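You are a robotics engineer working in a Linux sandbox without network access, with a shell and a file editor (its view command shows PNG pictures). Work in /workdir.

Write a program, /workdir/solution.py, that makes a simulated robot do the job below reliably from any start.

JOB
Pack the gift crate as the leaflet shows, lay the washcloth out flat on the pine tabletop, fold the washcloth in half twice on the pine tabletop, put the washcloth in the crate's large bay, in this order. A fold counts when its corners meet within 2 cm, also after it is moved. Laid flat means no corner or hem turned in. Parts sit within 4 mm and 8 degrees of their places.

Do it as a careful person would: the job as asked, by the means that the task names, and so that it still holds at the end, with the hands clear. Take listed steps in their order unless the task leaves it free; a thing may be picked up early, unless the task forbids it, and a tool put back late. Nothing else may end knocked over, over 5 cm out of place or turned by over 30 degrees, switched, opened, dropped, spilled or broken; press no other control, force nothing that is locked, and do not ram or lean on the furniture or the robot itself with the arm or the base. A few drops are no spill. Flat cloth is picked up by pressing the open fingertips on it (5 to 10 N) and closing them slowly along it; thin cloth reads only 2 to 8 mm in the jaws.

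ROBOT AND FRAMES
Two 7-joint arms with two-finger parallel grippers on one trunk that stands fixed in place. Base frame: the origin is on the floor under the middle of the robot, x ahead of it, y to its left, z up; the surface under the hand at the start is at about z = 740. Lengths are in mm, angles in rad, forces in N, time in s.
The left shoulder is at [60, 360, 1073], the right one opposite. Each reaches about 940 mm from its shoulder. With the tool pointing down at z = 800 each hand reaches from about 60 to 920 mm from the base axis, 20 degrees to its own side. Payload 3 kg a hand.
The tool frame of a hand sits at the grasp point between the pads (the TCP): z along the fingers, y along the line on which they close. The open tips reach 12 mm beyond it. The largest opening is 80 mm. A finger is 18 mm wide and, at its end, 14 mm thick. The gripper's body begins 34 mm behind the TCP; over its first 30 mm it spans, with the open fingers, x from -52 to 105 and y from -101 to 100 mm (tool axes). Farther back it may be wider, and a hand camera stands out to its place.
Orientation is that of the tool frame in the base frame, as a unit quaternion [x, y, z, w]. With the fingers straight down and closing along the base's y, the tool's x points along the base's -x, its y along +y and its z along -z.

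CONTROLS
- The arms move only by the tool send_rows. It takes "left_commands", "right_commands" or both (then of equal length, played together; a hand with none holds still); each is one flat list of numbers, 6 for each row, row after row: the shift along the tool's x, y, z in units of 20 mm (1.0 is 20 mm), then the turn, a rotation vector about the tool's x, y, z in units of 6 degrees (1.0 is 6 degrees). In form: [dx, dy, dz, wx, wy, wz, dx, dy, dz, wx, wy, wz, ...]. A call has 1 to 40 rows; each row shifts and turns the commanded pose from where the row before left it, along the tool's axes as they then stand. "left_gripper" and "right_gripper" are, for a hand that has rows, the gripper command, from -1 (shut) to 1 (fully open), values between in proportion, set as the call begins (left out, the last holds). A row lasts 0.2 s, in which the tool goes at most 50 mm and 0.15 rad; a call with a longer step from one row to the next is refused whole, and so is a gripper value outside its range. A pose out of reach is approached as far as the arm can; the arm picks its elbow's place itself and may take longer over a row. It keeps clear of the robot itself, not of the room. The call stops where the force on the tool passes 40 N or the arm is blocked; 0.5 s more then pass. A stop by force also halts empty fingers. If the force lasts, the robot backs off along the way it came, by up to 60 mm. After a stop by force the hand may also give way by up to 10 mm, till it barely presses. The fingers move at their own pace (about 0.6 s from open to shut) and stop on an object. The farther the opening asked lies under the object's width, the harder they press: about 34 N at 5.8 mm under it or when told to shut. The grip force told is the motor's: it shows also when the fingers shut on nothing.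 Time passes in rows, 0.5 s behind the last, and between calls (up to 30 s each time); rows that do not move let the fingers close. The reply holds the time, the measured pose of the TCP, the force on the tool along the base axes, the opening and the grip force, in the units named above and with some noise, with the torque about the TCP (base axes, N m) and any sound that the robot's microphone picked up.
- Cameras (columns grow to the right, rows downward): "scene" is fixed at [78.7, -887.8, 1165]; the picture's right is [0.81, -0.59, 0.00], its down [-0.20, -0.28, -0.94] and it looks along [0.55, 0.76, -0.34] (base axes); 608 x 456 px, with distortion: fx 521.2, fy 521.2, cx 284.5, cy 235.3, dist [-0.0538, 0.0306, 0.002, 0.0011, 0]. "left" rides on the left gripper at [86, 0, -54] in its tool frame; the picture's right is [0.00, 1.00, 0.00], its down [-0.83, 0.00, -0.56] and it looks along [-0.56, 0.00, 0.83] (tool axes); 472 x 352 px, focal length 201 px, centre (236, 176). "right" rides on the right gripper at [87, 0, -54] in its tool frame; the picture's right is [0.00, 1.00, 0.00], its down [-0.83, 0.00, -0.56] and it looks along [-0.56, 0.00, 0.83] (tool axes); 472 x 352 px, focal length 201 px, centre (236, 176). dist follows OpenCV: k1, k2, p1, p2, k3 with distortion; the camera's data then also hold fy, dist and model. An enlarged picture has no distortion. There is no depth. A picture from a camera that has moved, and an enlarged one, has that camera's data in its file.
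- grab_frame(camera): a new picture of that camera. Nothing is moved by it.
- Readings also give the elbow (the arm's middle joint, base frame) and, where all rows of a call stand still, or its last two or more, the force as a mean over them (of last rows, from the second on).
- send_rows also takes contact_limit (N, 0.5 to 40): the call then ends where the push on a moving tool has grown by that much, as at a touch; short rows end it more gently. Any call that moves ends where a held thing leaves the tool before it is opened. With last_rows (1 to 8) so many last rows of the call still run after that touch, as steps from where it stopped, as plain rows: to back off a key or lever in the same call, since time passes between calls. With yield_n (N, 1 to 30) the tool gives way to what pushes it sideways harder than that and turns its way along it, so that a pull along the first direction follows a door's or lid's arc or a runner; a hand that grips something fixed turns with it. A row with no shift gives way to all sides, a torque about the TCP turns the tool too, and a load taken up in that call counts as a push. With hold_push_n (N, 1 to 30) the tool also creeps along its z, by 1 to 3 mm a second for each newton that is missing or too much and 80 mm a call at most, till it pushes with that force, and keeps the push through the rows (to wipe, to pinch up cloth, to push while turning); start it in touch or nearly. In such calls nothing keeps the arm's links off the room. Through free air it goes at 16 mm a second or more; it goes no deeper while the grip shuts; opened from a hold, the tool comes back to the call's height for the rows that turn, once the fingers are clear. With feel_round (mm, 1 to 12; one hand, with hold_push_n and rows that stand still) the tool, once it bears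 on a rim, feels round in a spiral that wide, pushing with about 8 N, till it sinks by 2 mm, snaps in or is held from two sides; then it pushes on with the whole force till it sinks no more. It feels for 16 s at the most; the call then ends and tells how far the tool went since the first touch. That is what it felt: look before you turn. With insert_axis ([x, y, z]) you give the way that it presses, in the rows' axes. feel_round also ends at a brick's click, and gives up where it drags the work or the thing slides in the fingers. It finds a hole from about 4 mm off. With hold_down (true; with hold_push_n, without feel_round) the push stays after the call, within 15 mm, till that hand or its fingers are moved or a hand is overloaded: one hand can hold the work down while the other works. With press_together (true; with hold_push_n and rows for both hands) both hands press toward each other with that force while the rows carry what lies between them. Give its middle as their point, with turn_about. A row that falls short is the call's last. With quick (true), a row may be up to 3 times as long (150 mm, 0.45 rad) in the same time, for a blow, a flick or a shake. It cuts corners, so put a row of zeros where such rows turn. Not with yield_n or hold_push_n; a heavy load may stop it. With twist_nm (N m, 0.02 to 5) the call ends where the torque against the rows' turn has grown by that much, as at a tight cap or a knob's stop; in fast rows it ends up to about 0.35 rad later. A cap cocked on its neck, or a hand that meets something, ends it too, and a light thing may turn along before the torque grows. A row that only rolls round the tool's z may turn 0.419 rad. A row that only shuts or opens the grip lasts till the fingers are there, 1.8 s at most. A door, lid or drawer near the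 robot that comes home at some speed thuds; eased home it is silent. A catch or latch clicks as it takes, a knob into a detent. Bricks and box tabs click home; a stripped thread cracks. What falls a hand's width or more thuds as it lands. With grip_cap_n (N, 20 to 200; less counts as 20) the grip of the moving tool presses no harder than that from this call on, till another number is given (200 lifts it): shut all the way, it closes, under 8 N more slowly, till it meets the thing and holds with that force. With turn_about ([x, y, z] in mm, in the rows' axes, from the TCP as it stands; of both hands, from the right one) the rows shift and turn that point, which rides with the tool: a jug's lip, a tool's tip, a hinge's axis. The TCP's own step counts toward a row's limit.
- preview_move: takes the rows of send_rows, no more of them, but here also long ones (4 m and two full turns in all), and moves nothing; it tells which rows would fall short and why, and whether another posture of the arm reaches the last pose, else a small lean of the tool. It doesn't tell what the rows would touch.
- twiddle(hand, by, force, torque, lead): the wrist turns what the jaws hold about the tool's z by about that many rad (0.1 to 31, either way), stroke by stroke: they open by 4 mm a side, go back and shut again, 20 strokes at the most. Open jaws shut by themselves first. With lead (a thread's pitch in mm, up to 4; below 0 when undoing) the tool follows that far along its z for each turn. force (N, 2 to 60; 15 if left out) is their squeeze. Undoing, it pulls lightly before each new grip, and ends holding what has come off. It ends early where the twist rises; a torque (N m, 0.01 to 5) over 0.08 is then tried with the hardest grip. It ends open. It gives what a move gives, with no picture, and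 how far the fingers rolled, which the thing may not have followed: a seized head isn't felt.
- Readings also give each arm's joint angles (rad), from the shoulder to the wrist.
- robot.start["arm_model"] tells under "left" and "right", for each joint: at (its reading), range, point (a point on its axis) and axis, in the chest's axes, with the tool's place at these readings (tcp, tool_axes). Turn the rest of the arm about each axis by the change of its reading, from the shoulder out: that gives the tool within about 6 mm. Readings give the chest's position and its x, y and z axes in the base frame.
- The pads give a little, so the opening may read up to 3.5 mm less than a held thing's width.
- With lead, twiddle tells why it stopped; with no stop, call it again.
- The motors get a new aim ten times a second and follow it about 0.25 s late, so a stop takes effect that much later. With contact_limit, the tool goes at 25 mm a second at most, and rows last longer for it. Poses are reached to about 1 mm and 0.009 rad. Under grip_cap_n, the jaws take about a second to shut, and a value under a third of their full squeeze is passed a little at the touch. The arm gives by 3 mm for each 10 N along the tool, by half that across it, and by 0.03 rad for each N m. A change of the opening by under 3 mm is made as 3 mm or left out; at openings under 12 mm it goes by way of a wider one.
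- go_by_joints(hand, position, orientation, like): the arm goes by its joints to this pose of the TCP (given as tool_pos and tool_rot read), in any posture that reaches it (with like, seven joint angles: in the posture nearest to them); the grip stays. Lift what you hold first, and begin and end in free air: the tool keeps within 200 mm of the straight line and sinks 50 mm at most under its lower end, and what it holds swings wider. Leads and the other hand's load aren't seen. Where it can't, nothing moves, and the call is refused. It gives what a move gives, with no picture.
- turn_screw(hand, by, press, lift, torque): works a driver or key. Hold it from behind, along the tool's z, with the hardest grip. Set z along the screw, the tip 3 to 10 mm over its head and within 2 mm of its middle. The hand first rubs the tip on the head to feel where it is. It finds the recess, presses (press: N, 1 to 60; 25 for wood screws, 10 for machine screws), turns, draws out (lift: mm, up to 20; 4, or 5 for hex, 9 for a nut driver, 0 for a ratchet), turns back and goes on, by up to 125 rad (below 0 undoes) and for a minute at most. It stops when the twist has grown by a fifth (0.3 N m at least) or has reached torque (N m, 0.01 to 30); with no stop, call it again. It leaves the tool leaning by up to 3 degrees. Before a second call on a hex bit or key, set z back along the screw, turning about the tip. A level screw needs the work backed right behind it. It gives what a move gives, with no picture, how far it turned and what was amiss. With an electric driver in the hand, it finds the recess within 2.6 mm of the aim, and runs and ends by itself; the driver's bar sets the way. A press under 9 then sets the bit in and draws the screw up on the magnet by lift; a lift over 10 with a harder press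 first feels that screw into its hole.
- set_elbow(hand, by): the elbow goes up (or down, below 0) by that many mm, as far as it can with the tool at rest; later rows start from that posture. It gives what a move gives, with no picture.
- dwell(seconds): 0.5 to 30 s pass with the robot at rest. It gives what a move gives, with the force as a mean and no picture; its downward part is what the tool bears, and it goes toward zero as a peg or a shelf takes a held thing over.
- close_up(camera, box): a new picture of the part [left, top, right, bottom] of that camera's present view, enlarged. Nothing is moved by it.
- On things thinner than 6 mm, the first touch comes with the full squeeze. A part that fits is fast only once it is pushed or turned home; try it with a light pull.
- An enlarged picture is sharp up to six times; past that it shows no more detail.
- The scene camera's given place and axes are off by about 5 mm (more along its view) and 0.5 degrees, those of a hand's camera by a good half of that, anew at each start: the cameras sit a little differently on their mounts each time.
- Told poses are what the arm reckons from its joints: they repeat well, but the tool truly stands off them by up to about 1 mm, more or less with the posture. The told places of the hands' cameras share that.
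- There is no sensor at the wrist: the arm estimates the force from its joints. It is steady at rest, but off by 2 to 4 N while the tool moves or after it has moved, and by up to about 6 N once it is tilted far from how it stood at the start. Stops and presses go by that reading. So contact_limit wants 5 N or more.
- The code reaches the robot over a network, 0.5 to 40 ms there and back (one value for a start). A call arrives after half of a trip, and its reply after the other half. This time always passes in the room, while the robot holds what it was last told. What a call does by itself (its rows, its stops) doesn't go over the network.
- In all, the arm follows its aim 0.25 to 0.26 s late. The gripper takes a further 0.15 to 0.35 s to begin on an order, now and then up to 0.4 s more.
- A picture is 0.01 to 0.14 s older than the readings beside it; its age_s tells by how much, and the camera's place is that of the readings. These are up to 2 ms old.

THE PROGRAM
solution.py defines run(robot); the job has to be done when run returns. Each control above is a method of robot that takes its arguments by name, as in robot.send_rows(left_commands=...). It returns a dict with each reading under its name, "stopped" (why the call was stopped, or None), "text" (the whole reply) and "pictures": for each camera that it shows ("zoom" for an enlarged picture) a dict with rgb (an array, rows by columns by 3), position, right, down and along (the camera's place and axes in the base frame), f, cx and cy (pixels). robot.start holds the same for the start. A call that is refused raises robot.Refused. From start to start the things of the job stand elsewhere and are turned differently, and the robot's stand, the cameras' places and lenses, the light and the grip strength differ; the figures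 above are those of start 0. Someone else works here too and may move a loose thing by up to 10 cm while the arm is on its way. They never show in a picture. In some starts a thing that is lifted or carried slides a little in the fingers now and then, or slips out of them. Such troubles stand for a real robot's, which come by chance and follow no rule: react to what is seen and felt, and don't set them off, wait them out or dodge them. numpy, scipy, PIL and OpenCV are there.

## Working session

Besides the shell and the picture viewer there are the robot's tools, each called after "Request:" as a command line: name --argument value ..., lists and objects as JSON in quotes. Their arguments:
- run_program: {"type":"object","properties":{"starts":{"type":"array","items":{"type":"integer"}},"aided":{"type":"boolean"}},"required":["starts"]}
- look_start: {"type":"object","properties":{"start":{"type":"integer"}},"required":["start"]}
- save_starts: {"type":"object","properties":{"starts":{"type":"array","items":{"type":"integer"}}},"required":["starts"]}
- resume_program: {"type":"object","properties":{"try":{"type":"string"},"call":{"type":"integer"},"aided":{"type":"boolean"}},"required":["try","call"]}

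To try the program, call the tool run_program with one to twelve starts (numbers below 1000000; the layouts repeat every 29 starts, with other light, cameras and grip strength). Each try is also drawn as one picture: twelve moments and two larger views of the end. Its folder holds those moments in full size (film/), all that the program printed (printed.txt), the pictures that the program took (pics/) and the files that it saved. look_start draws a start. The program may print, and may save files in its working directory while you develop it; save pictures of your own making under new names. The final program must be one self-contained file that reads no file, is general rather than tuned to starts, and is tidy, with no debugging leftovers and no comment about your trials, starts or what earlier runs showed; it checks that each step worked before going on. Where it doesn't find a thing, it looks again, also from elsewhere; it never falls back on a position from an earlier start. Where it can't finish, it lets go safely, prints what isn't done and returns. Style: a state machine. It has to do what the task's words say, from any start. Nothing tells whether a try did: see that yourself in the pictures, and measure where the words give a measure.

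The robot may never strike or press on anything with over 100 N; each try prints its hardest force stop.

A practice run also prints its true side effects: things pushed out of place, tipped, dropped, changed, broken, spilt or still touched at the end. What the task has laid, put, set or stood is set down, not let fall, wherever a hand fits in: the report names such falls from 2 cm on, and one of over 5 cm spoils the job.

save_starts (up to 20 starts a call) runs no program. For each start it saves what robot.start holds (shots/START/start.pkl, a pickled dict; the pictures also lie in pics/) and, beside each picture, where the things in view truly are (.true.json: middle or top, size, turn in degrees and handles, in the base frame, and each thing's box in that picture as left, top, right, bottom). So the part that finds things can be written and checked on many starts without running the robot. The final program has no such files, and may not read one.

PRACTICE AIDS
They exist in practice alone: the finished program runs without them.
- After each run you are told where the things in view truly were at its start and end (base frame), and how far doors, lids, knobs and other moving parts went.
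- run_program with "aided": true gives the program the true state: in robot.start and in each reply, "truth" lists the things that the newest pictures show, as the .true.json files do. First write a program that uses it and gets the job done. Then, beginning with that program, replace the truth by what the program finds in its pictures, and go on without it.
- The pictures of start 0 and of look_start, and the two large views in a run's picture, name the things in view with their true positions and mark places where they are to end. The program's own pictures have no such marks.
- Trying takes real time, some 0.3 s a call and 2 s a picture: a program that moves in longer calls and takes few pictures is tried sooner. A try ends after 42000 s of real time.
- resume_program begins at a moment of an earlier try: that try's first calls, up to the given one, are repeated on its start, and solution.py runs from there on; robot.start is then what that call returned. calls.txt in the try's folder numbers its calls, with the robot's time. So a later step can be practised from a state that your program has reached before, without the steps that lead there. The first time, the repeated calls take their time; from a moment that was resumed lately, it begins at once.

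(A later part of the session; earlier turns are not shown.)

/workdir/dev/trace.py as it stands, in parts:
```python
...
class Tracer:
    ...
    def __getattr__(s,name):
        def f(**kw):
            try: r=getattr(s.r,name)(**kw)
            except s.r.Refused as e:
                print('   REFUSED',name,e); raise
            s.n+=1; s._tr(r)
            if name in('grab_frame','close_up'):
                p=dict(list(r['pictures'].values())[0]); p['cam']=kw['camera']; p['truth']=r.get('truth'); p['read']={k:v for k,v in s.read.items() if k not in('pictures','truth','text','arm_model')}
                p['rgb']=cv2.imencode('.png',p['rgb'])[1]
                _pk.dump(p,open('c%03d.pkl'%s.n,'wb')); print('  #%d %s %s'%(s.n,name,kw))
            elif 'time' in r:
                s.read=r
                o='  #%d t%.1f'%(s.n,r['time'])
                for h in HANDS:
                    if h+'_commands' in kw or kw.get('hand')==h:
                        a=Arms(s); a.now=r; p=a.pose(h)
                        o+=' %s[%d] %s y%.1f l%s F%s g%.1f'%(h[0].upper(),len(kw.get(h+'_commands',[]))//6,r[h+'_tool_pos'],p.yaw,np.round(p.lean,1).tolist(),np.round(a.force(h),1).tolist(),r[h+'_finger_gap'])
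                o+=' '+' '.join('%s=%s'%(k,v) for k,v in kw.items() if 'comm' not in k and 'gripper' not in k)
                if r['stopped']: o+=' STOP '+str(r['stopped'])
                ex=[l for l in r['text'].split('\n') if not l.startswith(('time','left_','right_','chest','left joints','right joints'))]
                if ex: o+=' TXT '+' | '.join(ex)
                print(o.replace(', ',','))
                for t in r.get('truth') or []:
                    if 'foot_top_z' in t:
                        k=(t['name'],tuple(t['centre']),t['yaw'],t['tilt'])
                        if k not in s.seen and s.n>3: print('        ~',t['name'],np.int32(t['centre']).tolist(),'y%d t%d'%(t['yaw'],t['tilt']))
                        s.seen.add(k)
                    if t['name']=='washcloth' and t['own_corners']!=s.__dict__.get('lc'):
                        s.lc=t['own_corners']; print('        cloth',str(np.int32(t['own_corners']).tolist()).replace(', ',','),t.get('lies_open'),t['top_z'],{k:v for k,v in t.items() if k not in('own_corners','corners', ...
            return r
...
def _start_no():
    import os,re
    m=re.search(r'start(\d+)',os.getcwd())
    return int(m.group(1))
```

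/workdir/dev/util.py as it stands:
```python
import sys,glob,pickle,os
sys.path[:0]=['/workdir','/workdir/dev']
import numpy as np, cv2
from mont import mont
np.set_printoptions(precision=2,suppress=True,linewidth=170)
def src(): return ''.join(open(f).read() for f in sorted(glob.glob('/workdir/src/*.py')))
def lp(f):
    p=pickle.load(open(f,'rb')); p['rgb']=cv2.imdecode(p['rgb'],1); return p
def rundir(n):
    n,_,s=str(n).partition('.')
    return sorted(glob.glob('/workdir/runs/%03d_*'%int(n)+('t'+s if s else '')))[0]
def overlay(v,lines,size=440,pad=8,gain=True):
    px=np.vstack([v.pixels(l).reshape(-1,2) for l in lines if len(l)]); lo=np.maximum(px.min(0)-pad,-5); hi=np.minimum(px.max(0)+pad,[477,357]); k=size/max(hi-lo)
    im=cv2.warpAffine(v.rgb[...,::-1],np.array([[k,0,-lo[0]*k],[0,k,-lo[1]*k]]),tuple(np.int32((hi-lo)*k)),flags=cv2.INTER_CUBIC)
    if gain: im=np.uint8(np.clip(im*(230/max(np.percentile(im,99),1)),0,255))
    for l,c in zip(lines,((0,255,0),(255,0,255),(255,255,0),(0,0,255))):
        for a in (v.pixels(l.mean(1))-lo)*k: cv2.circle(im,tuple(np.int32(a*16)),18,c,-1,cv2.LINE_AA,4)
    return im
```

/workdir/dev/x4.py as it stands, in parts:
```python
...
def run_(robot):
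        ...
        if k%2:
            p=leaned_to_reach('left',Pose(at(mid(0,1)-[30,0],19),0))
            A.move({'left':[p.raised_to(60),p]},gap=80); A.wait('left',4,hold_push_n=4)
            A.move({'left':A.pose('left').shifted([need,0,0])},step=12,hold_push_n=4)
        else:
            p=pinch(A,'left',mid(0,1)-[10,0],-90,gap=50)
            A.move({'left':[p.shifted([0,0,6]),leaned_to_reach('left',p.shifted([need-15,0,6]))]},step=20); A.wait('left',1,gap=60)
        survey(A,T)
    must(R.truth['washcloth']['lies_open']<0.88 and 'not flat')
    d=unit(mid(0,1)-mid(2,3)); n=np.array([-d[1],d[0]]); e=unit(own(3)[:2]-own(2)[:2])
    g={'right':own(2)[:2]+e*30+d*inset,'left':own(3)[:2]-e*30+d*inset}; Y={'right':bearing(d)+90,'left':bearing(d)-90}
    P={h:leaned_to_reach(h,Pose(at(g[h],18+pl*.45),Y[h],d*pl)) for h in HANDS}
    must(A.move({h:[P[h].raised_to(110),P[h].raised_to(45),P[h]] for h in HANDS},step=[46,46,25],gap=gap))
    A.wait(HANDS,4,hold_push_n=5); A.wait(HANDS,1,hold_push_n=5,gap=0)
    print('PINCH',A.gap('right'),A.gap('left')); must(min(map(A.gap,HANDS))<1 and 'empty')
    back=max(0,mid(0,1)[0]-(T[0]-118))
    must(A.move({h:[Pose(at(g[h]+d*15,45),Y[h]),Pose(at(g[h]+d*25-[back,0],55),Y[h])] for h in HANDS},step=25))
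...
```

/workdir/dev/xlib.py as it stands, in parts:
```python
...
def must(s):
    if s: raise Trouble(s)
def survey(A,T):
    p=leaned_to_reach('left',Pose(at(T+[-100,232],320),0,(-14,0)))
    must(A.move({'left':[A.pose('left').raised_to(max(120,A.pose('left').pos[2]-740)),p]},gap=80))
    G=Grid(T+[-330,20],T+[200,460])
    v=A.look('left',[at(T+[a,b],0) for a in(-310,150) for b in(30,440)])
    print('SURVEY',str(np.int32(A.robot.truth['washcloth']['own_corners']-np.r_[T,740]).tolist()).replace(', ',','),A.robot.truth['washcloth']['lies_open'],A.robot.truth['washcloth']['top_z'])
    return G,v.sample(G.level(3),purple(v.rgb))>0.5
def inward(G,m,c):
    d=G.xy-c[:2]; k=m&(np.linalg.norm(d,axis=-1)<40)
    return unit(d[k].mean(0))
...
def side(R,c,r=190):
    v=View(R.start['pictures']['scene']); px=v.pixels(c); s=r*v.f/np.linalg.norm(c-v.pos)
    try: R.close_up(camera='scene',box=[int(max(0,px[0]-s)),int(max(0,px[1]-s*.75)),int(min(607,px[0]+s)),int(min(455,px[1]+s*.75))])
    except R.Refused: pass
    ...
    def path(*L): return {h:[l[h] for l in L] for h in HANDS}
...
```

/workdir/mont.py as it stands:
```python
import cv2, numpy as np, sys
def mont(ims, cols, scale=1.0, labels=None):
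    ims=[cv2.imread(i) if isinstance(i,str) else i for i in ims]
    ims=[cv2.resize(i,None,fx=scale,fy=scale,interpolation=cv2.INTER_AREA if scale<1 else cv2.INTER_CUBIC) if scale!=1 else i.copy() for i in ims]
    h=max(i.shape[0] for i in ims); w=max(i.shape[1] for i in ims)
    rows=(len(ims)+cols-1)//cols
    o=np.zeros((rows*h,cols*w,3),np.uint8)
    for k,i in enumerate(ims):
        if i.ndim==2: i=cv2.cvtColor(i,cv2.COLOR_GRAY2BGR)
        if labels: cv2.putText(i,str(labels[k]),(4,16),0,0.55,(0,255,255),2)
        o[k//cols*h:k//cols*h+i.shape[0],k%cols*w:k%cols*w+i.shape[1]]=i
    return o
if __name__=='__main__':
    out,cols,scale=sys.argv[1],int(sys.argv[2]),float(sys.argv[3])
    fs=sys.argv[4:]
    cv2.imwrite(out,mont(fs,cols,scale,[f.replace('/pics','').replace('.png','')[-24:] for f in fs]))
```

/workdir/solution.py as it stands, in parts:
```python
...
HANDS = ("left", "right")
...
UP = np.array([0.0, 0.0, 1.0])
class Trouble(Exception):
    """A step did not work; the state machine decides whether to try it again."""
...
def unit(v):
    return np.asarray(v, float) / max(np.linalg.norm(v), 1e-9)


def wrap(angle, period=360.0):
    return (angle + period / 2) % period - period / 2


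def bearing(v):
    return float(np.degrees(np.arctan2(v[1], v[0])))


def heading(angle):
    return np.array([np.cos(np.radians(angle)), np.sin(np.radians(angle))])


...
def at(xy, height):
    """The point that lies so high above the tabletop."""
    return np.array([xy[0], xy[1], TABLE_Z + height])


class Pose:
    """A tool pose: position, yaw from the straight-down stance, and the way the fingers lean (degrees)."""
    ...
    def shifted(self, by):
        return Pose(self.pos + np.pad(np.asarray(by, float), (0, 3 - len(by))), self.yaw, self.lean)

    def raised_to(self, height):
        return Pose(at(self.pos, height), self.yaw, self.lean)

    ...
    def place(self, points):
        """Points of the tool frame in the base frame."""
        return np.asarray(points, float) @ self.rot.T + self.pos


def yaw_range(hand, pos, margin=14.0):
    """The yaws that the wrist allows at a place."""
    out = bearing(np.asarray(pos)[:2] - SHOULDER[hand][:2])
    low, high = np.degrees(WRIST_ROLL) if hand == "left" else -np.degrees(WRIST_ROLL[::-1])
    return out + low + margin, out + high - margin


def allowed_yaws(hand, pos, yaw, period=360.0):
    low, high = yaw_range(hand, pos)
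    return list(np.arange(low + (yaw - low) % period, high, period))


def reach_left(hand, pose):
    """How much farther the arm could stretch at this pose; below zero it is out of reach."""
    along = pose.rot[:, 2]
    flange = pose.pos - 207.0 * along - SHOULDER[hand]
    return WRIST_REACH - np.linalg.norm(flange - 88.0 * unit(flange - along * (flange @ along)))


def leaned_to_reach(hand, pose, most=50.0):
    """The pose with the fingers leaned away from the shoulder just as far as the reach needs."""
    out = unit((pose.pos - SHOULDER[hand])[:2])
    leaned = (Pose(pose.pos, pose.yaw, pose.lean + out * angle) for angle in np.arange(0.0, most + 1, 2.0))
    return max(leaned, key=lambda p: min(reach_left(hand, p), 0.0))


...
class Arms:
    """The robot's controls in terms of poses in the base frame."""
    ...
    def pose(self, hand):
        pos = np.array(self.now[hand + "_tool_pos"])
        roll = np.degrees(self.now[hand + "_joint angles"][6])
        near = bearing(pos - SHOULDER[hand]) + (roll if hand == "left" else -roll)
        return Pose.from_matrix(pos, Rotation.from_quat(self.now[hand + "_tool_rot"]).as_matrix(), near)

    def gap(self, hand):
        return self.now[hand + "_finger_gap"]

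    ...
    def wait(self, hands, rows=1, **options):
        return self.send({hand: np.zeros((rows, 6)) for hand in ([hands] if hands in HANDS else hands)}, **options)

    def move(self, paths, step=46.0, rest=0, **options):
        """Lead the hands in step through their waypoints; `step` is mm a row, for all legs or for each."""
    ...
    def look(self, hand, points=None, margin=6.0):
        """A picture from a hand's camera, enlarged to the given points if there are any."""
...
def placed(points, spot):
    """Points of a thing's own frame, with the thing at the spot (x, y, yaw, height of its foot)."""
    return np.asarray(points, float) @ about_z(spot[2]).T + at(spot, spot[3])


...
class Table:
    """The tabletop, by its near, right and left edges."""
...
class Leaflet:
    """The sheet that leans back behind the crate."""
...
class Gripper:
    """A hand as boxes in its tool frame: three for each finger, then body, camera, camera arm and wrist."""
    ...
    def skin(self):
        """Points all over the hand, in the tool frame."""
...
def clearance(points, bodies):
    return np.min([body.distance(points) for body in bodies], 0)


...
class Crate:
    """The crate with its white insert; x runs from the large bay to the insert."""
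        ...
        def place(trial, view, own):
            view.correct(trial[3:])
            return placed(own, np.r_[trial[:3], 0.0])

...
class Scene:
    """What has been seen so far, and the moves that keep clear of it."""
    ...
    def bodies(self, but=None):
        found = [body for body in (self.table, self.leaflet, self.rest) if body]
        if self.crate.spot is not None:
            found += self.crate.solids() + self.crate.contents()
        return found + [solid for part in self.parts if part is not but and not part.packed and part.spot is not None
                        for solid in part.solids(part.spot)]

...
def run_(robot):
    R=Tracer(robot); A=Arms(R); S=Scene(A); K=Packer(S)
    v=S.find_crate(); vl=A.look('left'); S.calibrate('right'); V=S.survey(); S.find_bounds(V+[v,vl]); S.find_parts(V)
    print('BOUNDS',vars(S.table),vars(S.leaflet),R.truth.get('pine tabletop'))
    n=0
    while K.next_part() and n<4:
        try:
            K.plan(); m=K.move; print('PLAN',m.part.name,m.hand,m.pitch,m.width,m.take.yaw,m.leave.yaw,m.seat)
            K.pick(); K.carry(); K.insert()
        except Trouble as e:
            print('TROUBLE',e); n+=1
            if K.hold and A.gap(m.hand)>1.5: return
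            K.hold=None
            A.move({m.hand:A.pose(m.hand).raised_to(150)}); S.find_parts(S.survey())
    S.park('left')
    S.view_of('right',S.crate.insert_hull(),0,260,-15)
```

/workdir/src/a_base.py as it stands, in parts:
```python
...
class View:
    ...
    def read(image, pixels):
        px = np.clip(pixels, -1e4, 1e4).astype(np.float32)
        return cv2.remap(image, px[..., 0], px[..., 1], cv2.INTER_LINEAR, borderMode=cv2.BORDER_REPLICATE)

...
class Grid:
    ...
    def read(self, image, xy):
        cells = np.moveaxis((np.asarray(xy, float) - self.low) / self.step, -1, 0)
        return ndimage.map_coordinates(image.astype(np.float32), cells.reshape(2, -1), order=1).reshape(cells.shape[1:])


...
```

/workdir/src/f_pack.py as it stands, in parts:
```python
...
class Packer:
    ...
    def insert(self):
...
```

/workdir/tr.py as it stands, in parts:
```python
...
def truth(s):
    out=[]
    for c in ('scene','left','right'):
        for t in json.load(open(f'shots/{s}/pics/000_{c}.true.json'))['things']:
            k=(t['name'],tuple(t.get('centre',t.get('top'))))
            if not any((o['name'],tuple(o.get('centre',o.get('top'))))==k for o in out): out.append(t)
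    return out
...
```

View /workdir/tmp/a.png

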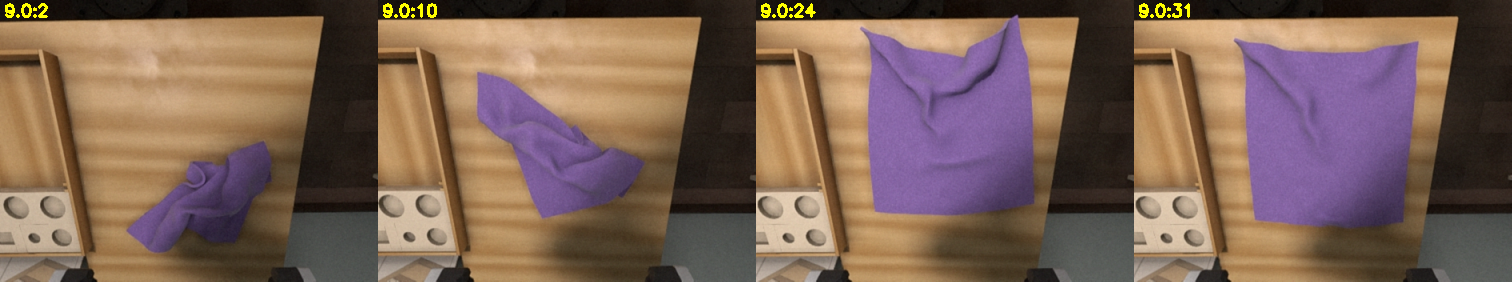

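```bash
cd /workdir && grep -vE "^ *~|^ *$" runs/009_start27/printed.txt | cut -c1-210 | sed -n 1,110p; python3 -c "
import sys; sys.path.insert(0,'.')
from tr import truth
import numpy as np
for s in range(29):
    t=truth(s); 
    T=[v for k,v in t.items() if 'tabletop' in k][0] if isinstance(t,dict) else [x for x in t if 'tabletop' in x['name']][0]
    T=np.array(T['top'][:2]); print(s,T,int(np.linalg.norm(T+[20,110]-[60,-360])),end=' | ')
"
```

```text
VAR (50, 5, 0, 0, 'far')
  #1 t1.3 L[4] [547.1,172.3,1060.4] y0.1 l[-14.1,-0.4] F[-1.3,-0.3,0.7] g79.9 
        cloth [[545,289,743],[504,195,743],[666,57,743],[658,274,744]] 0.36 793.0 
  #2 close_up {'camera': 'left', 'box': [104, 2, 372, 251]}
SURVEY [[-103,349,3],[-144,255,3],[18,117,3],[10,334,4]] 0.36 793.0
  #3 t4.7 L[14] [661.6,84.7,758.0] y-78.2 l[-0.0,0.3] F[1.1,0.6,1.0] g59.9 
        cloth [[545,289,743],[504,195,743],[667,57,743],[658,274,744]] 0.37 793.0 
  #4 t6.1 L[4] [661.9,84.9,755.4] y-78.2 l[-0.0,0.3] F[0.1,0.8,3.6] g60.2 hold_push_n=5
  #5 t11.6 L[1] [661.9,85.1,755.5] y-78.3 l[0.1,0.3] F[-1.1,0.0,4.6] g8.1 hold_push_n=5
        cloth [[545,289,743],[504,195,743],[667,66,763],[658,275,744]] 0.33 793.0 
PINCH 8.1
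  #6 t14.3 L[11] [432.6,64.9,759.8] y-134.7 l[0.1,0.0] F[0.0,1.4,1.6] g5.1 
        cloth [[562,270,744],[484,211,743],[421,52,768],[650,187,745]] 0.32 791.0 
  #7 t15.6 L[1] [432.6,65.2,759.4] y-135.0 l[0.1,0.0] F[-0.1,0.8,0.7] g59.7 
        cloth [[562,270,744],[484,211,743],[413,53,753],[650,187,745]] 0.34 791.0 
  #8 t16.8 L[3] [425.5,58.1,861.3] y-135.0 l[0.1,0.0] F[0.0,0.7,0.1] g59.7 
  #9 t21.5 L[19] [548.9,171.9,1061.1] y0.1 l[-14.0,0.1] F[-1.4,0.1,-0.7] g79.7 
  #10 close_up {'camera': 'left', 'box': [102, 0, 370, 249]}
SURVEY [[-86,330,4],[-164,271,3],[-235,113,13],[2,247,5]] 0.34 791.0
  #11 t25.1 R[15] [440.5,61.4,758.7] y16.8 l[0.1,-0.1] F[-0.7,1.1,-0.9] g59.9 
  #12 t26.4 R[4] [440.2,60.8,752.7] y17.0 l[-0.0,0.1] F[-0.8,0.6,2.5] g59.9 hold_push_n=5
  #13 t28.2 R[1] [440.2,60.8,752.6] y17.0 l[0.0,0.0] F[-1.4,-0.8,7.3] g4.6 hold_push_n=5
        cloth [[561,270,744],[484,211,743],[414,53,755],[650,187,745]] 0.33 791.0 
PINCH 4.6
  #14 t34.1 L[27] [621.5,186.5,757.7] y-180.0 l[-0.2,-0.0] F[-0.6,0.5,1.2] g65.6 
  #15 t35.4 L[4] [621.3,186.4,755.8] y-180.0 l[-0.1,-0.0] F[-0.9,1.1,2.9] g65.6 hold_push_n=5
  #16 t38.1 L[1] [621.5,186.0,755.3] y-180.1 l[0.1,-0.1] F[-1.7,0.9,5.9] g4.3 hold_push_n=5
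        cloth [[566,261,744],[484,211,743],[416,54,757],[645,186,764]] 0.28 794.0 
PINCH 4.3
  #17 t42.4 L[18] [499.0,279.9,1078.6] y-55.0 l[-0.4,-0.0] F[0.0,0.2,1.9] g4.1 R[18] [497.9,64.0,1077.7] y54.8 l[-0.1,0.1] F[0.6,0.9,-1.0] g4.3 
        cloth [[531,299,808],[496,46,857],[487,48,1083],[479,288,1083]] 0.15 1103.0 
  #18 t43.9 L[9] [498.8,289.0,1079.6] y-54.9 l[-0.3,-0.4] F[0.7,-2.8,0.8] g4.1 R[9] [498.0,55.5,1078.3] y54.8 l[-0.1,-0.1] F[-0.3,3.6,0.4] g4.6 contact_limit=5 STOP stopped in row 5 (left hand): the force on th
        cloth [[524,300,807],[491,46,857],[488,42,1085],[479,297,1084]] 0.14 1099.0 
W 225
  #19 t50.3 L[29] [398.5,285.5,765.4] y-55.0 l[0.6,0.2] F[-0.4,-2.6,15.1] g4.1 R[29] [396.6,59.4,762.5] y55.2 l[0.2,0.2] F[-0.8,2.4,-0.1] g4.3 
        cloth [[644,312,743],[637,14,743],[387,45,769],[379,293,770]] 0.8 783.0 
  #20 t53.2 L[1] [399.7,284.2,768.2] y-55.4 l[0.9,-0.1] F[-0.2,0.1,0.8] g60.2 R[1] [396.7,59.1,762.3] y55.1 l[0.1,0.1] F[-1.4,0.6,-1.7] g59.9 
        cloth [[644,312,743],[637,14,743],[367,47,759],[362,298,770]] 0.9 781.0 
  #21 t54.6 L[4] [390.9,285.5,881.4] y-54.8 l[0.2,0.3] F[0.3,0.2,0.3] g60.2 R[4] [388.5,58.4,883.1] y55.1 l[-0.0,0.3] F[0.5,1.5,-0.7] g59.9 
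        cloth [[644,312,743],[638,14,743],[353,33,743],[353,299,743]] 0.95 766.0 
  #22 t56.3 R[6] [369.0,-179.0,940.1] y70.2 l[0.0,0.0] F[0.1,1.5,-1.5] g59.9 
  #23 t59.2 L[10] [547.9,171.3,1060.6] y0.1 l[-13.7,0.3] F[-0.4,-0.5,-0.1] g79.9 
  #24 close_up {'camera': 'left', 'box': [100, 0, 370, 249]}
SURVEY [[-4,372,3],[-10,74,3],[-295,93,3],[-295,359,3]] 0.95 766.0
  #25 t63.0 L[16] [630.5,161.4,758.5] y-90.2 l[-0.0,-0.3] F[-0.4,0.1,0.3] g50.0 
  #26 t64.3 L[4] [630.3,161.3,755.7] y-90.1 l[-0.0,-0.3] F[-0.3,0.8,3.0] g50.0 hold_push_n=5
  #27 t66.8 L[1] [631.1,160.9,755.5] y-90.2 l[-0.3,-0.3] F[0.8,-0.3,4.4] g4.6 hold_push_n=5
        cloth [[663,302,743],[654,20,743],[365,32,743],[369,311,743]] 0.94 762.0 
PINCH 4.6
  #28 t67.8 L[2] [646.5,162.9,761.2] y-89.8 l[0.1,-0.1] F[-0.1,-1.3,0.1] g4.6 
        cloth [[673,306,743],[668,23,743],[376,30,743],[379,311,743]] 0.94 767.0 
  #29 t69.3 L[1] [647.0,163.7,761.5] y-89.9 l[0.0,-0.2] F[0.3,-1.3,-0.1] g59.7 
        cloth [[672,307,743],[668,20,743],[377,30,743],[379,311,743]] 0.97 754.0 
  #30 t73.0 L[16] [546.8,171.4,1060.0] y0.2 l[-13.9,0.2] F[-0.7,-0.7,0.0] g79.7 
  #31 close_up {'camera': 'left', 'box': [102, 1, 371, 250]}
SURVEY [[24,367,3],[20,80,3],[-271,90,3],[-269,371,3]] 0.97 754.0
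  #32 t77.0 L[17] [384.4,280.8,757.1] y-91.5 l[0.2,-0.0] F[-1.2,0.1,1.7] g49.4 R[17] [382.5,60.1,758.7] y88.7 l[0.3,-0.0] F[-0.4,0.8,0.4] g50.0 
        cloth [[672,307,743],[668,20,743],[377,30,743],[380,311,743]] 0.97 754.0 
  #33 t78.3 L[4] [384.6,280.7,756.3] y-91.3 l[0.5,-0.0] F[-1.1,0.3,2.6] g49.4 R[4] [382.8,60.3,756.0] y88.5 l[0.6,-0.0] F[-0.4,1.0,3.4] g49.7 hold_push_n=5
  #34 t79.9 L[1] [384.8,279.7,756.5] y-91.5 l[0.2,-0.3] F[-0.2,-3.9,4.9] g3.2 R[1] [383.1,61.7,756.5] y88.5 l[0.4,0.2] F[1.0,2.3,5.5] g3.0 hold_push_n=5
        cloth [[655,309,743],[644,12,743],[374,42,758],[373,300,742]] 0.93 758.0 
PINCH 3.0 3.2
  #35 t84.5 L[7] [289.3,281.3,793.5] y-91.3 l[0.0,0.3] F[0.3,-1.1,0.0] g3.2 R[7] [286.6,57.6,792.1] y88.7 l[-0.0,-0.3] F[-0.3,2.8,-0.2] g2.7 
        cloth [[555,323,743],[560,28,743],[286,29,779],[277,300,775]] 0.95 788.0 
PINCH [ -1. -29. -13.]
  #36 grab_frame {'camera': 'right'}
PINCH [-12.  19. -18.]
  #37 grab_frame {'camera': 'left'}
  #38 t88.7 L[17] [524.6,283.9,774.0] y-89.0 l[0.2,0.0] F[0.3,-0.8,2.2] g3.0 R[17] [529.7,65.0,774.1] y91.0 l[-0.0,0.2] F[0.1,2.6,0.1] g2.7 
        cloth [[555,323,743],[561,37,743],[522,41,772],[508,298,755]] 0.51 781.0 
  #39 close_up {'camera': 'scene', 'box': [106, 145, 260, 260]}
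  #40 grab_frame {'camera': 'left'}
  #41 grab_frame {'camera': 'right'}
  #42 t90.1 L[1] [525.4,284.1,773.5] y-89.0 l[0.2,0.0] F[0.2,0.1,1.0] g49.4 R[1] [529.7,64.6,773.9] y90.9 l[-0.0,0.2] F[0.2,2.2,-0.6] g50.2 
        cloth [[555,323,743],[560,33,743],[546,38,780],[533,317,782]] 0.51 782.0 
  #43 t91.5 L[4] [540.6,284.9,873.4] y-89.0 l[0.2,0.0] F[0.7,0.9,0.3] g49.4 R[4] [544.5,64.3,873.4] y91.0 l[-0.1,0.1] F[1.5,0.1,-1.6] g50.2 
        cloth [[555,323,743],[560,33,743],[560,35,760],[559,320,759]] 0.52 760.0 
  #44 t94.6 R[13] [399.1,-479.9,991.0] y44.8 l[0.1,0.1] F[1.3,1.4,-1.4] g50.2 
  #45 t98.3 L[14] [548.0,172.7,1060.7] y0.1 l[-14.1,0.2] F[-0.6,1.6,-0.8] g79.9 
  #46 close_up {'camera': 'left', 'box': [101, 1, 369, 250]}
SURVEY [[-93,383,3],[-88,93,3],[-88,95,20],[-89,380,19]] 0.52 760.0
  #47 t100.7 L[9] [499.3,42.4,764.6] y0.5 l[-0.1,-0.2] F[-0.5,0.2,0.6] g55.9 
  #48 t102.0 L[4] [499.3,42.1,760.6] y0.5 l[0.0,-0.1] F[-0.4,0.7,1.7] g55.9 hold_push_n=5
        cloth [[555,323,743],[560,33,743],[560,34,759],[559,320,759]] 0.52 759.0 
  #49 t103.8 L[1] [499.2,42.4,759.9] y0.6 l[-0.2,-0.2] F[-0.5,2.0,4.5] g4.3 hold_push_n=5
        cloth [[557,302,743],[559,9,743],[546,12,749],[561,299,759]] 0.52 763.0 
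PINCH 4.3
  #50 grab_frame {'camera': 'left'}
  #51 t108.1 L[19] [496.5,283.9,780.3] y1.0 l[0.1,-0.1] F[0.6,0.1,1.1] g4.3 
        cloth [[557,302,743],[606,152,743],[554,268,768],[563,301,750]] 0.33 785.0 
  #52 close_up {'camera': 'scene', 'box': [69, 137, 210, 243]}
  #53 grab_frame {'camera': 'left'}
  #54 t110.2 L[1] [496.6,284.0,780.3] y1.1 l[0.1,-0.1] F[0.7,0.4,0.8] g55.9 
        cloth [[557,302,743],[606,152,743],[555,293,789],[563,301,749]] 0.33 789.0 
  #55 t111.5 L[4] [496.4,299.1,860.7] y1.1 l[0.2,-0.1] F[0.3,0.2,0.9] g55.9 
        cloth [[557,302,743],[606,152,743],[544,338,748],[563,301,750]] 0.35 778.0 
  #56 t113.8 L[7] [547.5,171.7,1059.8] y0.1 l[-13.9,0.3] F[0.1,0.3,-0.2] g79.9 
  #57 close_up {'camera': 'left', 'box': [100, 0, 370, 250]}
SURVEY [[-91,362,3],[-42,212,3],[-104,398,8],[-85,361,10]] 0.35 778.0
  #58 close_up {'camera': 'scene', 'box': [62, 158, 210, 270]}
TROUBLE bad fold
0 [648. -10.] 762 | 1 [598. -60.] 692 | 2 [748.  40.] 872 | 3 [648. -10.] 762 | 4 [698. -10.] 802 | 5 [698.  90.] 864 | 6 [698. -10.] 802 | 7 [698.  90.] 864 | 8 [748.  40.] 872 | 9 [748.  40.] 872 | 10 [698.  40.] 832 | 11 [698.  40.] 832 | 12 [648. -10.] 762 | 13 [748. -10.] 844 | 14 [798.  40.] 913 | 15 [798. 140.] 972 | 16 [698. -10.] 802 | 17 [748.  90.] 902 | 18 [648. -10.] 762 | 19 [648. -60.] 733 | 20 [748. -60.] 818 | 21 [798.  40.] 913 | 22 [698. -10.] 802 | 23 [748.  90.] 902 | 24 [748. -10.] 844 | 25 [798. 140.] 972 | Traceback (most recent call last):
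  File "<string>", line 7, in <module>
    T=[v for k,v in t.items() if 'tabletop' in k][0] if isinstance(t,dict) else [x for x in t if 'tabletop' in x['name']][0]
                                                                                ~~~~~~~~~~~~~~~~~~~~~~~~~~~~~~~~~~~~~~~~~^^^
IndexError: list index out of range
```

```bash
cd /workdir
python3 - <<'E'
import sys; sys.path.insert(0,'dev')
from util import *
import re
ims=[];lab=[]
for s in (3,12,18,19,2,5,17,21):
    L=open(f'runs/009_start{s}/printed.txt').read().split('\n')
    ns=[int(re.search(r'#(\d+)',L[i-1]).group(1)) for i,l in enumerate(L) if l.startswith('SURVEY')]
    for n in ns[2:4]:
        im=lp(f'runs/009_start{s}/c{n:03d}.pkl')['rgb'][...,::-1]; ims.append(im); lab.append(f'{s}:{n}')
cv2.imwrite('tmp/a.png',mont(ims,4,0.8,lab))
E
```

```text
(no output)
```

View /workdir/tmp/a.png

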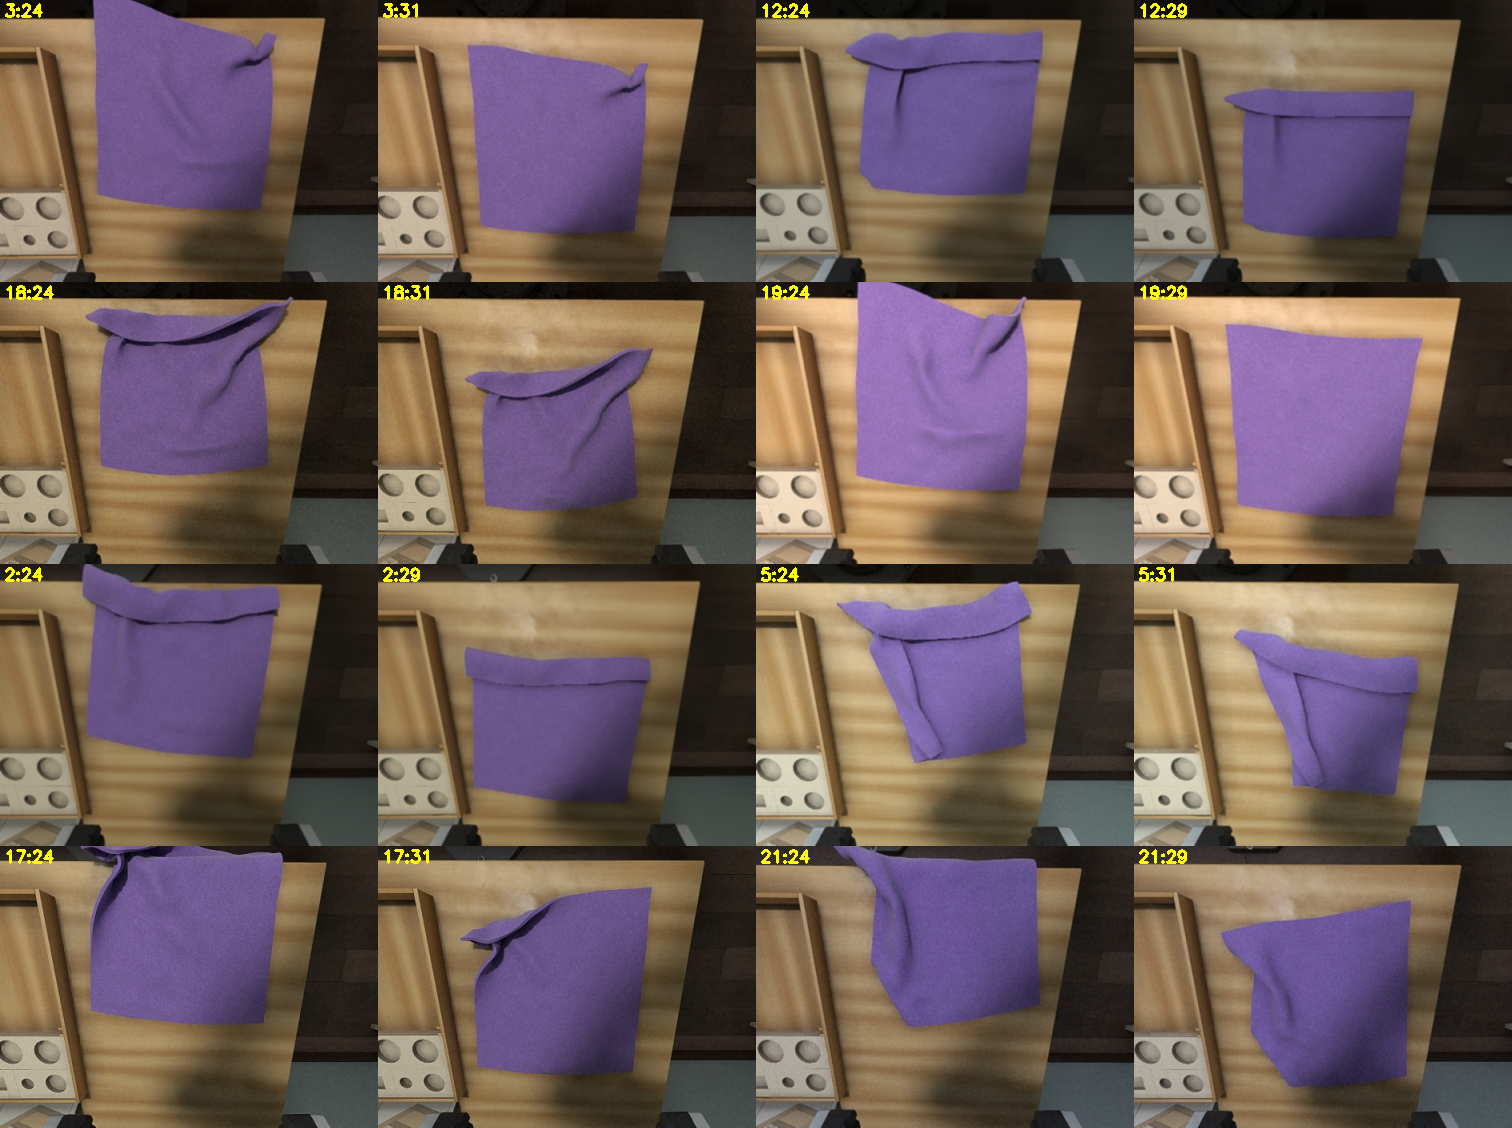

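```bash
cd /workdir
cat > dev/x7.py <<'E'
STARTS=[0,1,3,12,18,19,27,2,5,15,17,21]
#      again  fold1         fold2        carry
VARS=[(0,('flip',50,12),('lift',74,0),'centre'),(0,('flip',44,28),('lift',60,20),'corner'),(1,('lift',44,0),('lift',74,20),'centre'),
      (0,('lift',44,0),('flip',50,33),'fold'),(1,('flip',44,20),('flip',50,33),'corner'),(0,('lift',44,0),('lift',60,0),'fold'),
      (1,('flip',44,28),('lift',74,20),'corner'),(0,('flip',44,20),('lift',60,20),'centrex'),(1,('flip',50,12),('flip',60,38),'centre'),
      (0,('flip',50,12),('lift',74,0),'corner'),(0,('flip',44,28),('lift',60,0),'centrex'),(0,('flip',44,20),('lift',74,20),'fold')]
LEANS=sorted(itertools.product(range(-40,41,4),range(-28,29,4)),key=lambda l:np.hypot(*l))
def path(*L): return {h:[l[h] for l in L] for h in HANDS}
def run_(robot):
    R=Tracer(robot); A=Arms(R); S=Scene(A); k=STARTS.index(_start_no())
    again,f1,f2,carry=VARS[k]; print('VAR',VARS[k])
    T=np.array(R.truth['pine tabletop']['top'][:2])
    S.crate.spot=np.r_[T+[-92,-65],0,0]; near=T[0]-300
    S.table=Table(near,T[1]-430,T[1]+430); S.leaflet=Leaflet(T[0]+88,T[1]+20)
    for p in S.parts: p.packed=True
    B=S.bodies(); skin=Gripper(None,60).skin(); skin=skin[skin[:,2]<=-34]
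    own=lambda k: np.array(R.truth['washcloth']['own_corners'][k])
    mid=lambda *k: np.mean([own(i)[:2] for i in k],0)
    def fit(h,xy,z,yaw,level=False,lean=(0,0)):
        for p,r in LEANS:
            if level and r: continue
            q=Pose(at(xy,z),yaw,heading(yaw)*p+heading(yaw+90)*r+lean)
            if reach_left(h,q)>=0 and clearance(q.place(skin),B).min()>7: return q
    def pin(P,gap,push=5,high=130):
        must(A.move({h:[A.pose(h).raised_to(max(high,A.pose(h).pos[2]-740)),p.raised_to(high),p.shifted(UP*25),p] for h,p in P.items()},step=[46,46,46,25],gap=gap))
        A.wait(list(P),4,hold_push_n=push); A.wait(list(P),1,hold_push_n=push,gap=0)
        print('PINCH',[A.gap(h) for h in P])
        if min(A.gap(h) for h in P)<1: return False
        return True
    def cpose(h,c,d,ref):
        o=[(abs(y-ref),y) for y in allowed_yaws(h,c,bearing(d),180)]
        for _,y in sorted(o):
            end=y+wrap((135 if h=='right' else -135)-bearing(d)); lo,hi=yaw_range(h,c)
            q=fit(h,c[:2]+d*28,18,y,True)
            if q and lo<end<hi: return q,end
        return None,None
    # lane
    far=max(near+30,410)+297
    yc=T[1]+255
    while yc>T[1]+205 and not fit('right',(far-20,yc-120),25,90): yc-=5
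    def lay(w,Y,end,out):
        def both(x,z): return {h:fit(h,(x,yc+s*w/2),z,Y[h]) for h,s in(('right',-1),('left',1))}
        x1=far-20
        while not both(x1,end)['right']: x1-=5
        x0=max(x1-330,near-60,360); print('LAY',x0,x1,near,yc-T[1],Y)
        must(A.move(path(both(x0,325),both(x0,300),both(x0+40,230),both(x1-90,75),both(x1-20,end+10),both(x1,end)),step=[35,10,25,25,22,15]))
        side(R,at((x1-100,yc),50))
        A.wait(HANDS,1,gap=56)
        A.move({h:[A.pose(h).shifted([10,0,25]),A.pose(h).shifted([10,0,130])] for h in HANDS},step=[15,40])
        A.move({'right':Pose(at(T+[-200,-300],250),45)})
        survey(A,T)
        c=np.array([own(i) for i in range(4)]); m=c[np.argsort(c[:,0])[2:]].mean(0)[:2]
        need=near+25+297-m[0]
        if need>10:
            p=fit('left',m-[45,0],19,0,True)
            A.move({'left':[p.raised_to(60),p]},gap=80); A.wait('left',4,hold_push_n=4)
            A.move({'left':A.pose('left').shifted([need,0,0])},step=12,hold_push_n=4)
            survey(A,T)
    def hang(w,Y):
        x=max(near+60,420)
        P={h:fit(h,(x,yc+s*(w-25)/2),335,Y[h]) for h,s in(('right',-1),('left',1))}
        must(A.move({h:[A.pose(h).raised_to(130),P[h]] for h in HANDS},step=36))
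        A.move({h:P[h].shifted([0,s*12.5,0]) for h,s in(('right',-1),('left',1))},contact_limit=8,step=4)
        side(R,at((x,yc),190),260)
        return np.linalg.norm(A.pose('left').pos-A.pose('right').pos)-4
    def ends():
        c=np.array([own(i)[:2] for i in range(4)]); o=np.argsort(c[:,0]); n=sorted(o[:2],key=lambda i:c[i,1]); f=sorted(o[2:],key=lambda i:c[i,1]); return n,f
    def hem(gap,inset,aside=30):
        for _ in range(3):
            n,f=ends(); e=unit(mid(n[1])-mid(n[0])); d=np.array([e[1],-e[0]])
            g={'right':mid(n[0])+e*aside+d*inset,'left':mid(n[1])-e*aside+d*inset}; Y={'right':bearing(d)+90,'left':bearing(d)-90}
            if pin({h:fit(h,g[h],18,Y[h],True) for h in HANDS},gap,7): return g,Y,d
            A.wait(HANDS,gap=gap); A.move({h:A.pose(h).raised_to(100) for h in HANDS})
        raise Trouble('empty')
    G,m=survey(A,T)
    a=own(2); da=inward(G,m,a); pa,ya=cpose('right',a,da,100)
    if not pa:
        yaw=min(allowed_yaws('left',a,bearing(-da)),key=abs)
        p=fit('left',a[:2]+da*28,18,yaw,True) or Pose(at(a[:2]+da*28,18),yaw); must(not pin({'left':p},60) and 'empty')
        q=Pose(at((max(near+85,420),T[1]+125),24),-125)
        must(A.move({'left':[p.raised_to(50),q.raised_to(50),q]},step=30)); A.wait('left',1,gap=60)
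        A.move({'left':[q.shifted(np.r_[heading(-125)*10,30]),q.shifted(np.r_[heading(-125)*10,100])]})
        G,m=survey(A,T); a=own(2); da=inward(G,m,a); pa,ya=cpose('right',a,da,100); must(not pa and 'no right pose')
    b=own(3); db=inward(G,m,b); pb,yb=cpose('left',b,db,-150); must(not pb and 'no left pose')
    must(not pin({'right':pa},60,high=150) and 'empty')
    if pa.pos[0]>max(near+100,440): A.move({'right':[pa.raised_to(70),Pose(at((max(near+100,440),T[1]+110),70),pa.yaw)]},step=30); G,m=survey(A,T); b=own(3); db=inward(G,m,b); pb,yb=cpose('left',b,db,-150)
    must(not pin({'left':pb},66) and 'empty')
    Y={'right':ya,'left':yb}; lay(hang(252,Y),Y,26,0)
    for n in range(2):
        if R.truth['washcloth']['lies_open']<0.94 or (again and n==0):
            g,Y,d=hem(*(f1[1:] if f1[0]=='flip' else (44,20))); Y={'right':90,'left':-90}
            lay(hang(np.linalg.norm(g['left']-g['right'])+4,Y),Y,34,0)
    must(R.truth['washcloth']['lies_open']<0.88 and 'not flat')
    n,f=ends()
    if f1[0]=='flip':
        g,Y,d=hem(*f1[1:]); w=np.linalg.norm(g['left']-g['right'])
        back=0
        while not fit('right',mid(f[0])+[-30-back,30],34,90): back+=5
        print('BACK',back)
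        must(A.move({h:[Pose(at(g[h]+d*15,45),Y[h]),Pose(at(g[h]+d*45-[back,0],100),Y[h])] for h in HANDS},step=25))
        e=unit(mid(f[1])-mid(f[0])); d=np.array([e[1],-e[0]]); m=mid(*f)
        def both(s,z): return {h:fit(h,m-d*s+e*sg*w/2,z,bearing(d)-sg*90) or leaned_to_reach(h,Pose(at(m-d*s+e*sg*w/2,z),bearing(d)-sg*90),20) for h,sg in(('right',-1),('left',1))}
        must(A.move(path(both(210,120),both(150,135)),step=22)); A.look('left'); A.look('right')
        must(A.move(path(both(90,120),both(48,80),both(34,34)),step=22))
        side(R,at(m,50)); A.look('left'); A.look('right')
        A.wait(HANDS,1,gap=50)
    else:
        g,Y,d=hem(f1[1],np.linalg.norm(mid(*f)-mid(*n))/2,45)
        both=lambda s,z:{h:Pose(at(g[h]+d*s,z),Y[h]) for h in HANDS}
        must(A.move(path(both(0,150),both(70,160),both(30,140),both(0,105),both(-70,45),both(-100,28)),step=20))
        side(R,at(g['left'],50)); A.wait(HANDS,1,gap=50); d=-d
    A.move({h:[A.pose(h).shifted(np.r_[d*15,25]),A.pose(h).shifted(np.r_[d*15,120])] for h in HANDS},step=[15,40])
    A.move({'right':Pose(at(T+[-200,-400],250),45)})
    G,m=survey(A,T); print('FOLD1',own(n[0])-own(f[0]),own(n[1])-own(f[1]))
    must(max(np.linalg.norm(own(n[i])-own(f[i])) for i in(0,1))>50 and 'bad fold')
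    a=mid(n[0],f[0]); b=mid(n[1],f[1]); e=unit(b-a); d=np.array([e[1],-e[0]]); L=np.linalg.norm(b-a); yaw=bearing(d)
    if f2[0]=='lift':
        c=(a+b)/2-d*(146-f2[1]); must(not pin({'left':Pose(at(c,26),yaw)},54,8) and 'empty'); A.look('left')
        Q=lambda s,z,l=0: Pose(at(c+e*s,z),yaw,e*l)
        must(A.move({'left':[Q(0,150),Q(90,165)]},step=20)); side(R,at(c,100))
        must(A.move({'left':[Q(50,140),Q(20,105,f2[2]/2),Q(-50,52,f2[2]),Q(-80,36,f2[2])]},step=20)); out=-e
    else:
        a=a-d*70; b=b-d*70; must(not pin({'left':Pose(at(a+e*f2[2],26),yaw)},f2[1],8) and 'empty'); A.look('left')
        Q=lambda s,z: Pose(at(b-e*s,z),yaw)
        must(A.move({'left':[Q(L-65,50),Q(195,110),Q(150,125),Q(105,112),Q(65,80),Q(50,44)]},step=22)); out=e
    side(R,A.pose('left').pos); A.look('left')
    A.wait('left',1,gap=60); q=A.pose('left')
    A.move({'left':[q.shifted(np.r_[out*15,25]),q.shifted(np.r_[out*15,80])]},step=[15,40])
    G,m=survey(A,T); c=mid(0,1,2,3); side(R,at(c-d*70,20)); print('FOLD2',[(own(i)-at(c,0)).round().tolist() for i in (f[1],n[1],n[0],f[0])])
    must(max(np.linalg.norm(own(i)-own(j)) for i in range(4) for j in range(4))>70 and 'bad fold')
    M=G.xy[m].mean(0); bay=placed(np.r_[Crate.BAY,0],S.crate.spot)[:2]
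    if carry.startswith('centre'):
        y2=-90*(carry=='centrex'); p=Pose(at(M,36),yaw+y2); must(not pin({'left':p},70,9) and 'empty'); A.look('left')
        must(A.move({'left':[p.raised_to(150),Pose(at(bay,150),y2)]},step=25)); side(R,at(bay,100))
        A.move({'left':Pose(at(bay,42),y2)},step=15); out=np.zeros(2)
    else:
        u=unit(d+e) if carry=='corner' else -e; u0=heading(bearing(u)-yaw); y2=45 if carry=='corner' else 0
        g=c-u*30 if carry=='corner' else M+u*38; r=(g-M)@u
        p=Pose(at(g,24 if carry=='corner' else 38),yaw+y2); must(not pin({'left':p},78 if carry=='corner' else 60,6 if carry=='corner' else 9) and 'empty'); A.look('left')
        must(A.move({'left':[p.shifted(np.r_[-u*10,50]),p.shifted(np.r_[-u*40,200]),Pose(at(bay-u0*40,235),y2)]},step=28)); side(R,at(bay,130))
        A.move({'left':[Pose(at(bay-u0*40,r+110),y2),Pose(at(bay+u0*(r-25),75),y2),Pose(at(bay+u0*r,45),y2)]},step=18); out=u0
    A.look('left'); A.wait('left',1,gap=60); q=A.pose('left')
    A.move({'left':[q.shifted([0,0,30]),Pose(at(bay+[40,0],220),0,(-20,0))]},step=[15,40]); A.look('left'); side(R,at(bay,30))
    print('BAY',str(np.int32(R.truth['washcloth']['own_corners']-np.r_[bay,740]).tolist()).replace(', ',','),R.truth['washcloth']['lies_open'],R.truth['washcloth']['top_z'])
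E
cat src/*.py dev/trace.py dev/xlib.py dev/x7.py > solution.py && python3 -c "
import time
exec(open('solution.py').read())
print(len(Gripper(None,60).skin()))
S=Scene(None)
for T in ([598,-60],[648,-10],[698,90],[748,90],[798,40],[798,140]):
    T=np.array(T,float); S.crate.spot=np.r_[T+[-92,-65],0,0]; near=T[0]-300
    S.table=Table(near,T[1]-430,T[1]+430); S.leaflet=Leaflet(T[0]+88,T[1]+20)
    for p in S.parts: p.packed=True
    B=S.bodies(); skin=Gripper(None,60).skin(); skin=skin[skin[:,2]<=-34]
    def fit(h,xy,z,yaw,level=False,lean=(0,0)):
        for p,r in LEANS:
            if level and r: continue
            q=Pose(at(xy,z),yaw,heading(yaw)*p+heading(yaw+90)*r+lean)
            if reach_left(h,q)>=0 and clearance(q.place(skin),B).min()>7: return q
    t=time.time(); far=max(near+30,410)+297; yc=T[1]+255
    while yc>T[1]+205 and not fit('right',(far-20,yc-120),25,90): yc-=5
    for Y in (135,-45,90):
        x1=far-20
        while not fit('right',(x1,yc-122),26,Y): x1-=5
        print(T,far,yc-T[1],Y,x1,fit('right',(x1,yc-122),26,Y).lean.round(),[fit('right',(x1-a,yc-122),z,Y) is not None for a,z in((90,75),(20,36))],round(time.time()-t,1))
"
```

```text
1432
[598. -60.] 707 255.0 135 687 [0. 0.] [True, True] 0.0
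[598. -60.] 707 255.0 -45 687 [0. 0.] [True, True] 0.0
[598. -60.] 707 255.0 90 687 [0. 0.] [True, True] 0.0
[648. -10.] 707 255.0 135 687 [3. 3.] [True, True] 0.0
[648. -10.] 707 255.0 -45 687 [3. 3.] [True, True] 0.0
[648. -10.] 707 255.0 90 687 [ 4. -0.] [True, True] 0.0
[698.  90.] 725.0 205.0 135 635.0 [ 8. -8.] [True, True] 3.3
[698.  90.] 725.0 205.0 -45 655.0 [3. 3.] [True, True] 4.9
[698.  90.] 725.0 205.0 90 660.0 [ 20. -12.] [True, True] 6.4
[748.  90.] 775.0 205.0 135 645.0 [ 8. -3.] [True, True] 2.5
[748.  90.] 775.0 205.0 -45 670.0 [3. 8.] [True, True] 3.9
[748.  90.] 775.0 205.0 90 695.0 [24. -0.] [True, True] 4.8
[798.  40.] 825.0 205.0 135 695.0 [ 8. -3.] [True, True] 2.0
[798.  40.] 825.0 205.0 -45 710.0 [3. 8.] [True, True] 3.4
[798.  40.] 825.0 205.0 90 745.0 [24. -0.] [True, True] 3.9
[798. 140.] 825.0 205.0 135 615.0 [11. -0.] [True, True] 2.1
[798. 140.] 825.0 205.0 -45 625.0 [ 0. 11.] [True, True] 3.7
[798. 140.] 825.0 205.0 90 665.0 [28. -0.] [True, True] 4.5
```

```bash
cd /workdir && python3 - <<'E'
s=open('dev/x7.py').read()
s=s.replace("range(-40,41,4),range(-28,29,4)","range(-45,46,5),range(-45,46,5)")
s=s.replace("""            if reach_left(h,q)>=0 and clearance(q.place(skin),B).min()>7: return q
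""","""            if reach_left(h,q)>=0 and q.place(skin)[:,2].min()>747 and clearance(q.place(skin),B).min()>7: return q
""")
s=s.replace("""        x1=far-20
        while not both(x1,end)['right']: x1-=5
""","""        for zr in (end,48,70):
            x1=far-20
            while not both(x1,zr)['right']: x1-=10
            if x1>near+200: break
        last=lambda x,dz: {'right':both(x,zr+dz)['right'] or both(x1,zr)['right'].shifted([x-x1,0,dz]),'left':both(x,end+dz)['left']}
""").replace("both(x1-20,end+10),both(x1,end))","last(x1-20,10),last(x1,0))").replace("print('LAY',x0,x1,","print('LAY',x0,x1,zr,")
open('dev/x7.py','w').write(s)
E
cat src/*.py dev/trace.py dev/xlib.py dev/x7.py > solution.py
```

```text
(no output)
```

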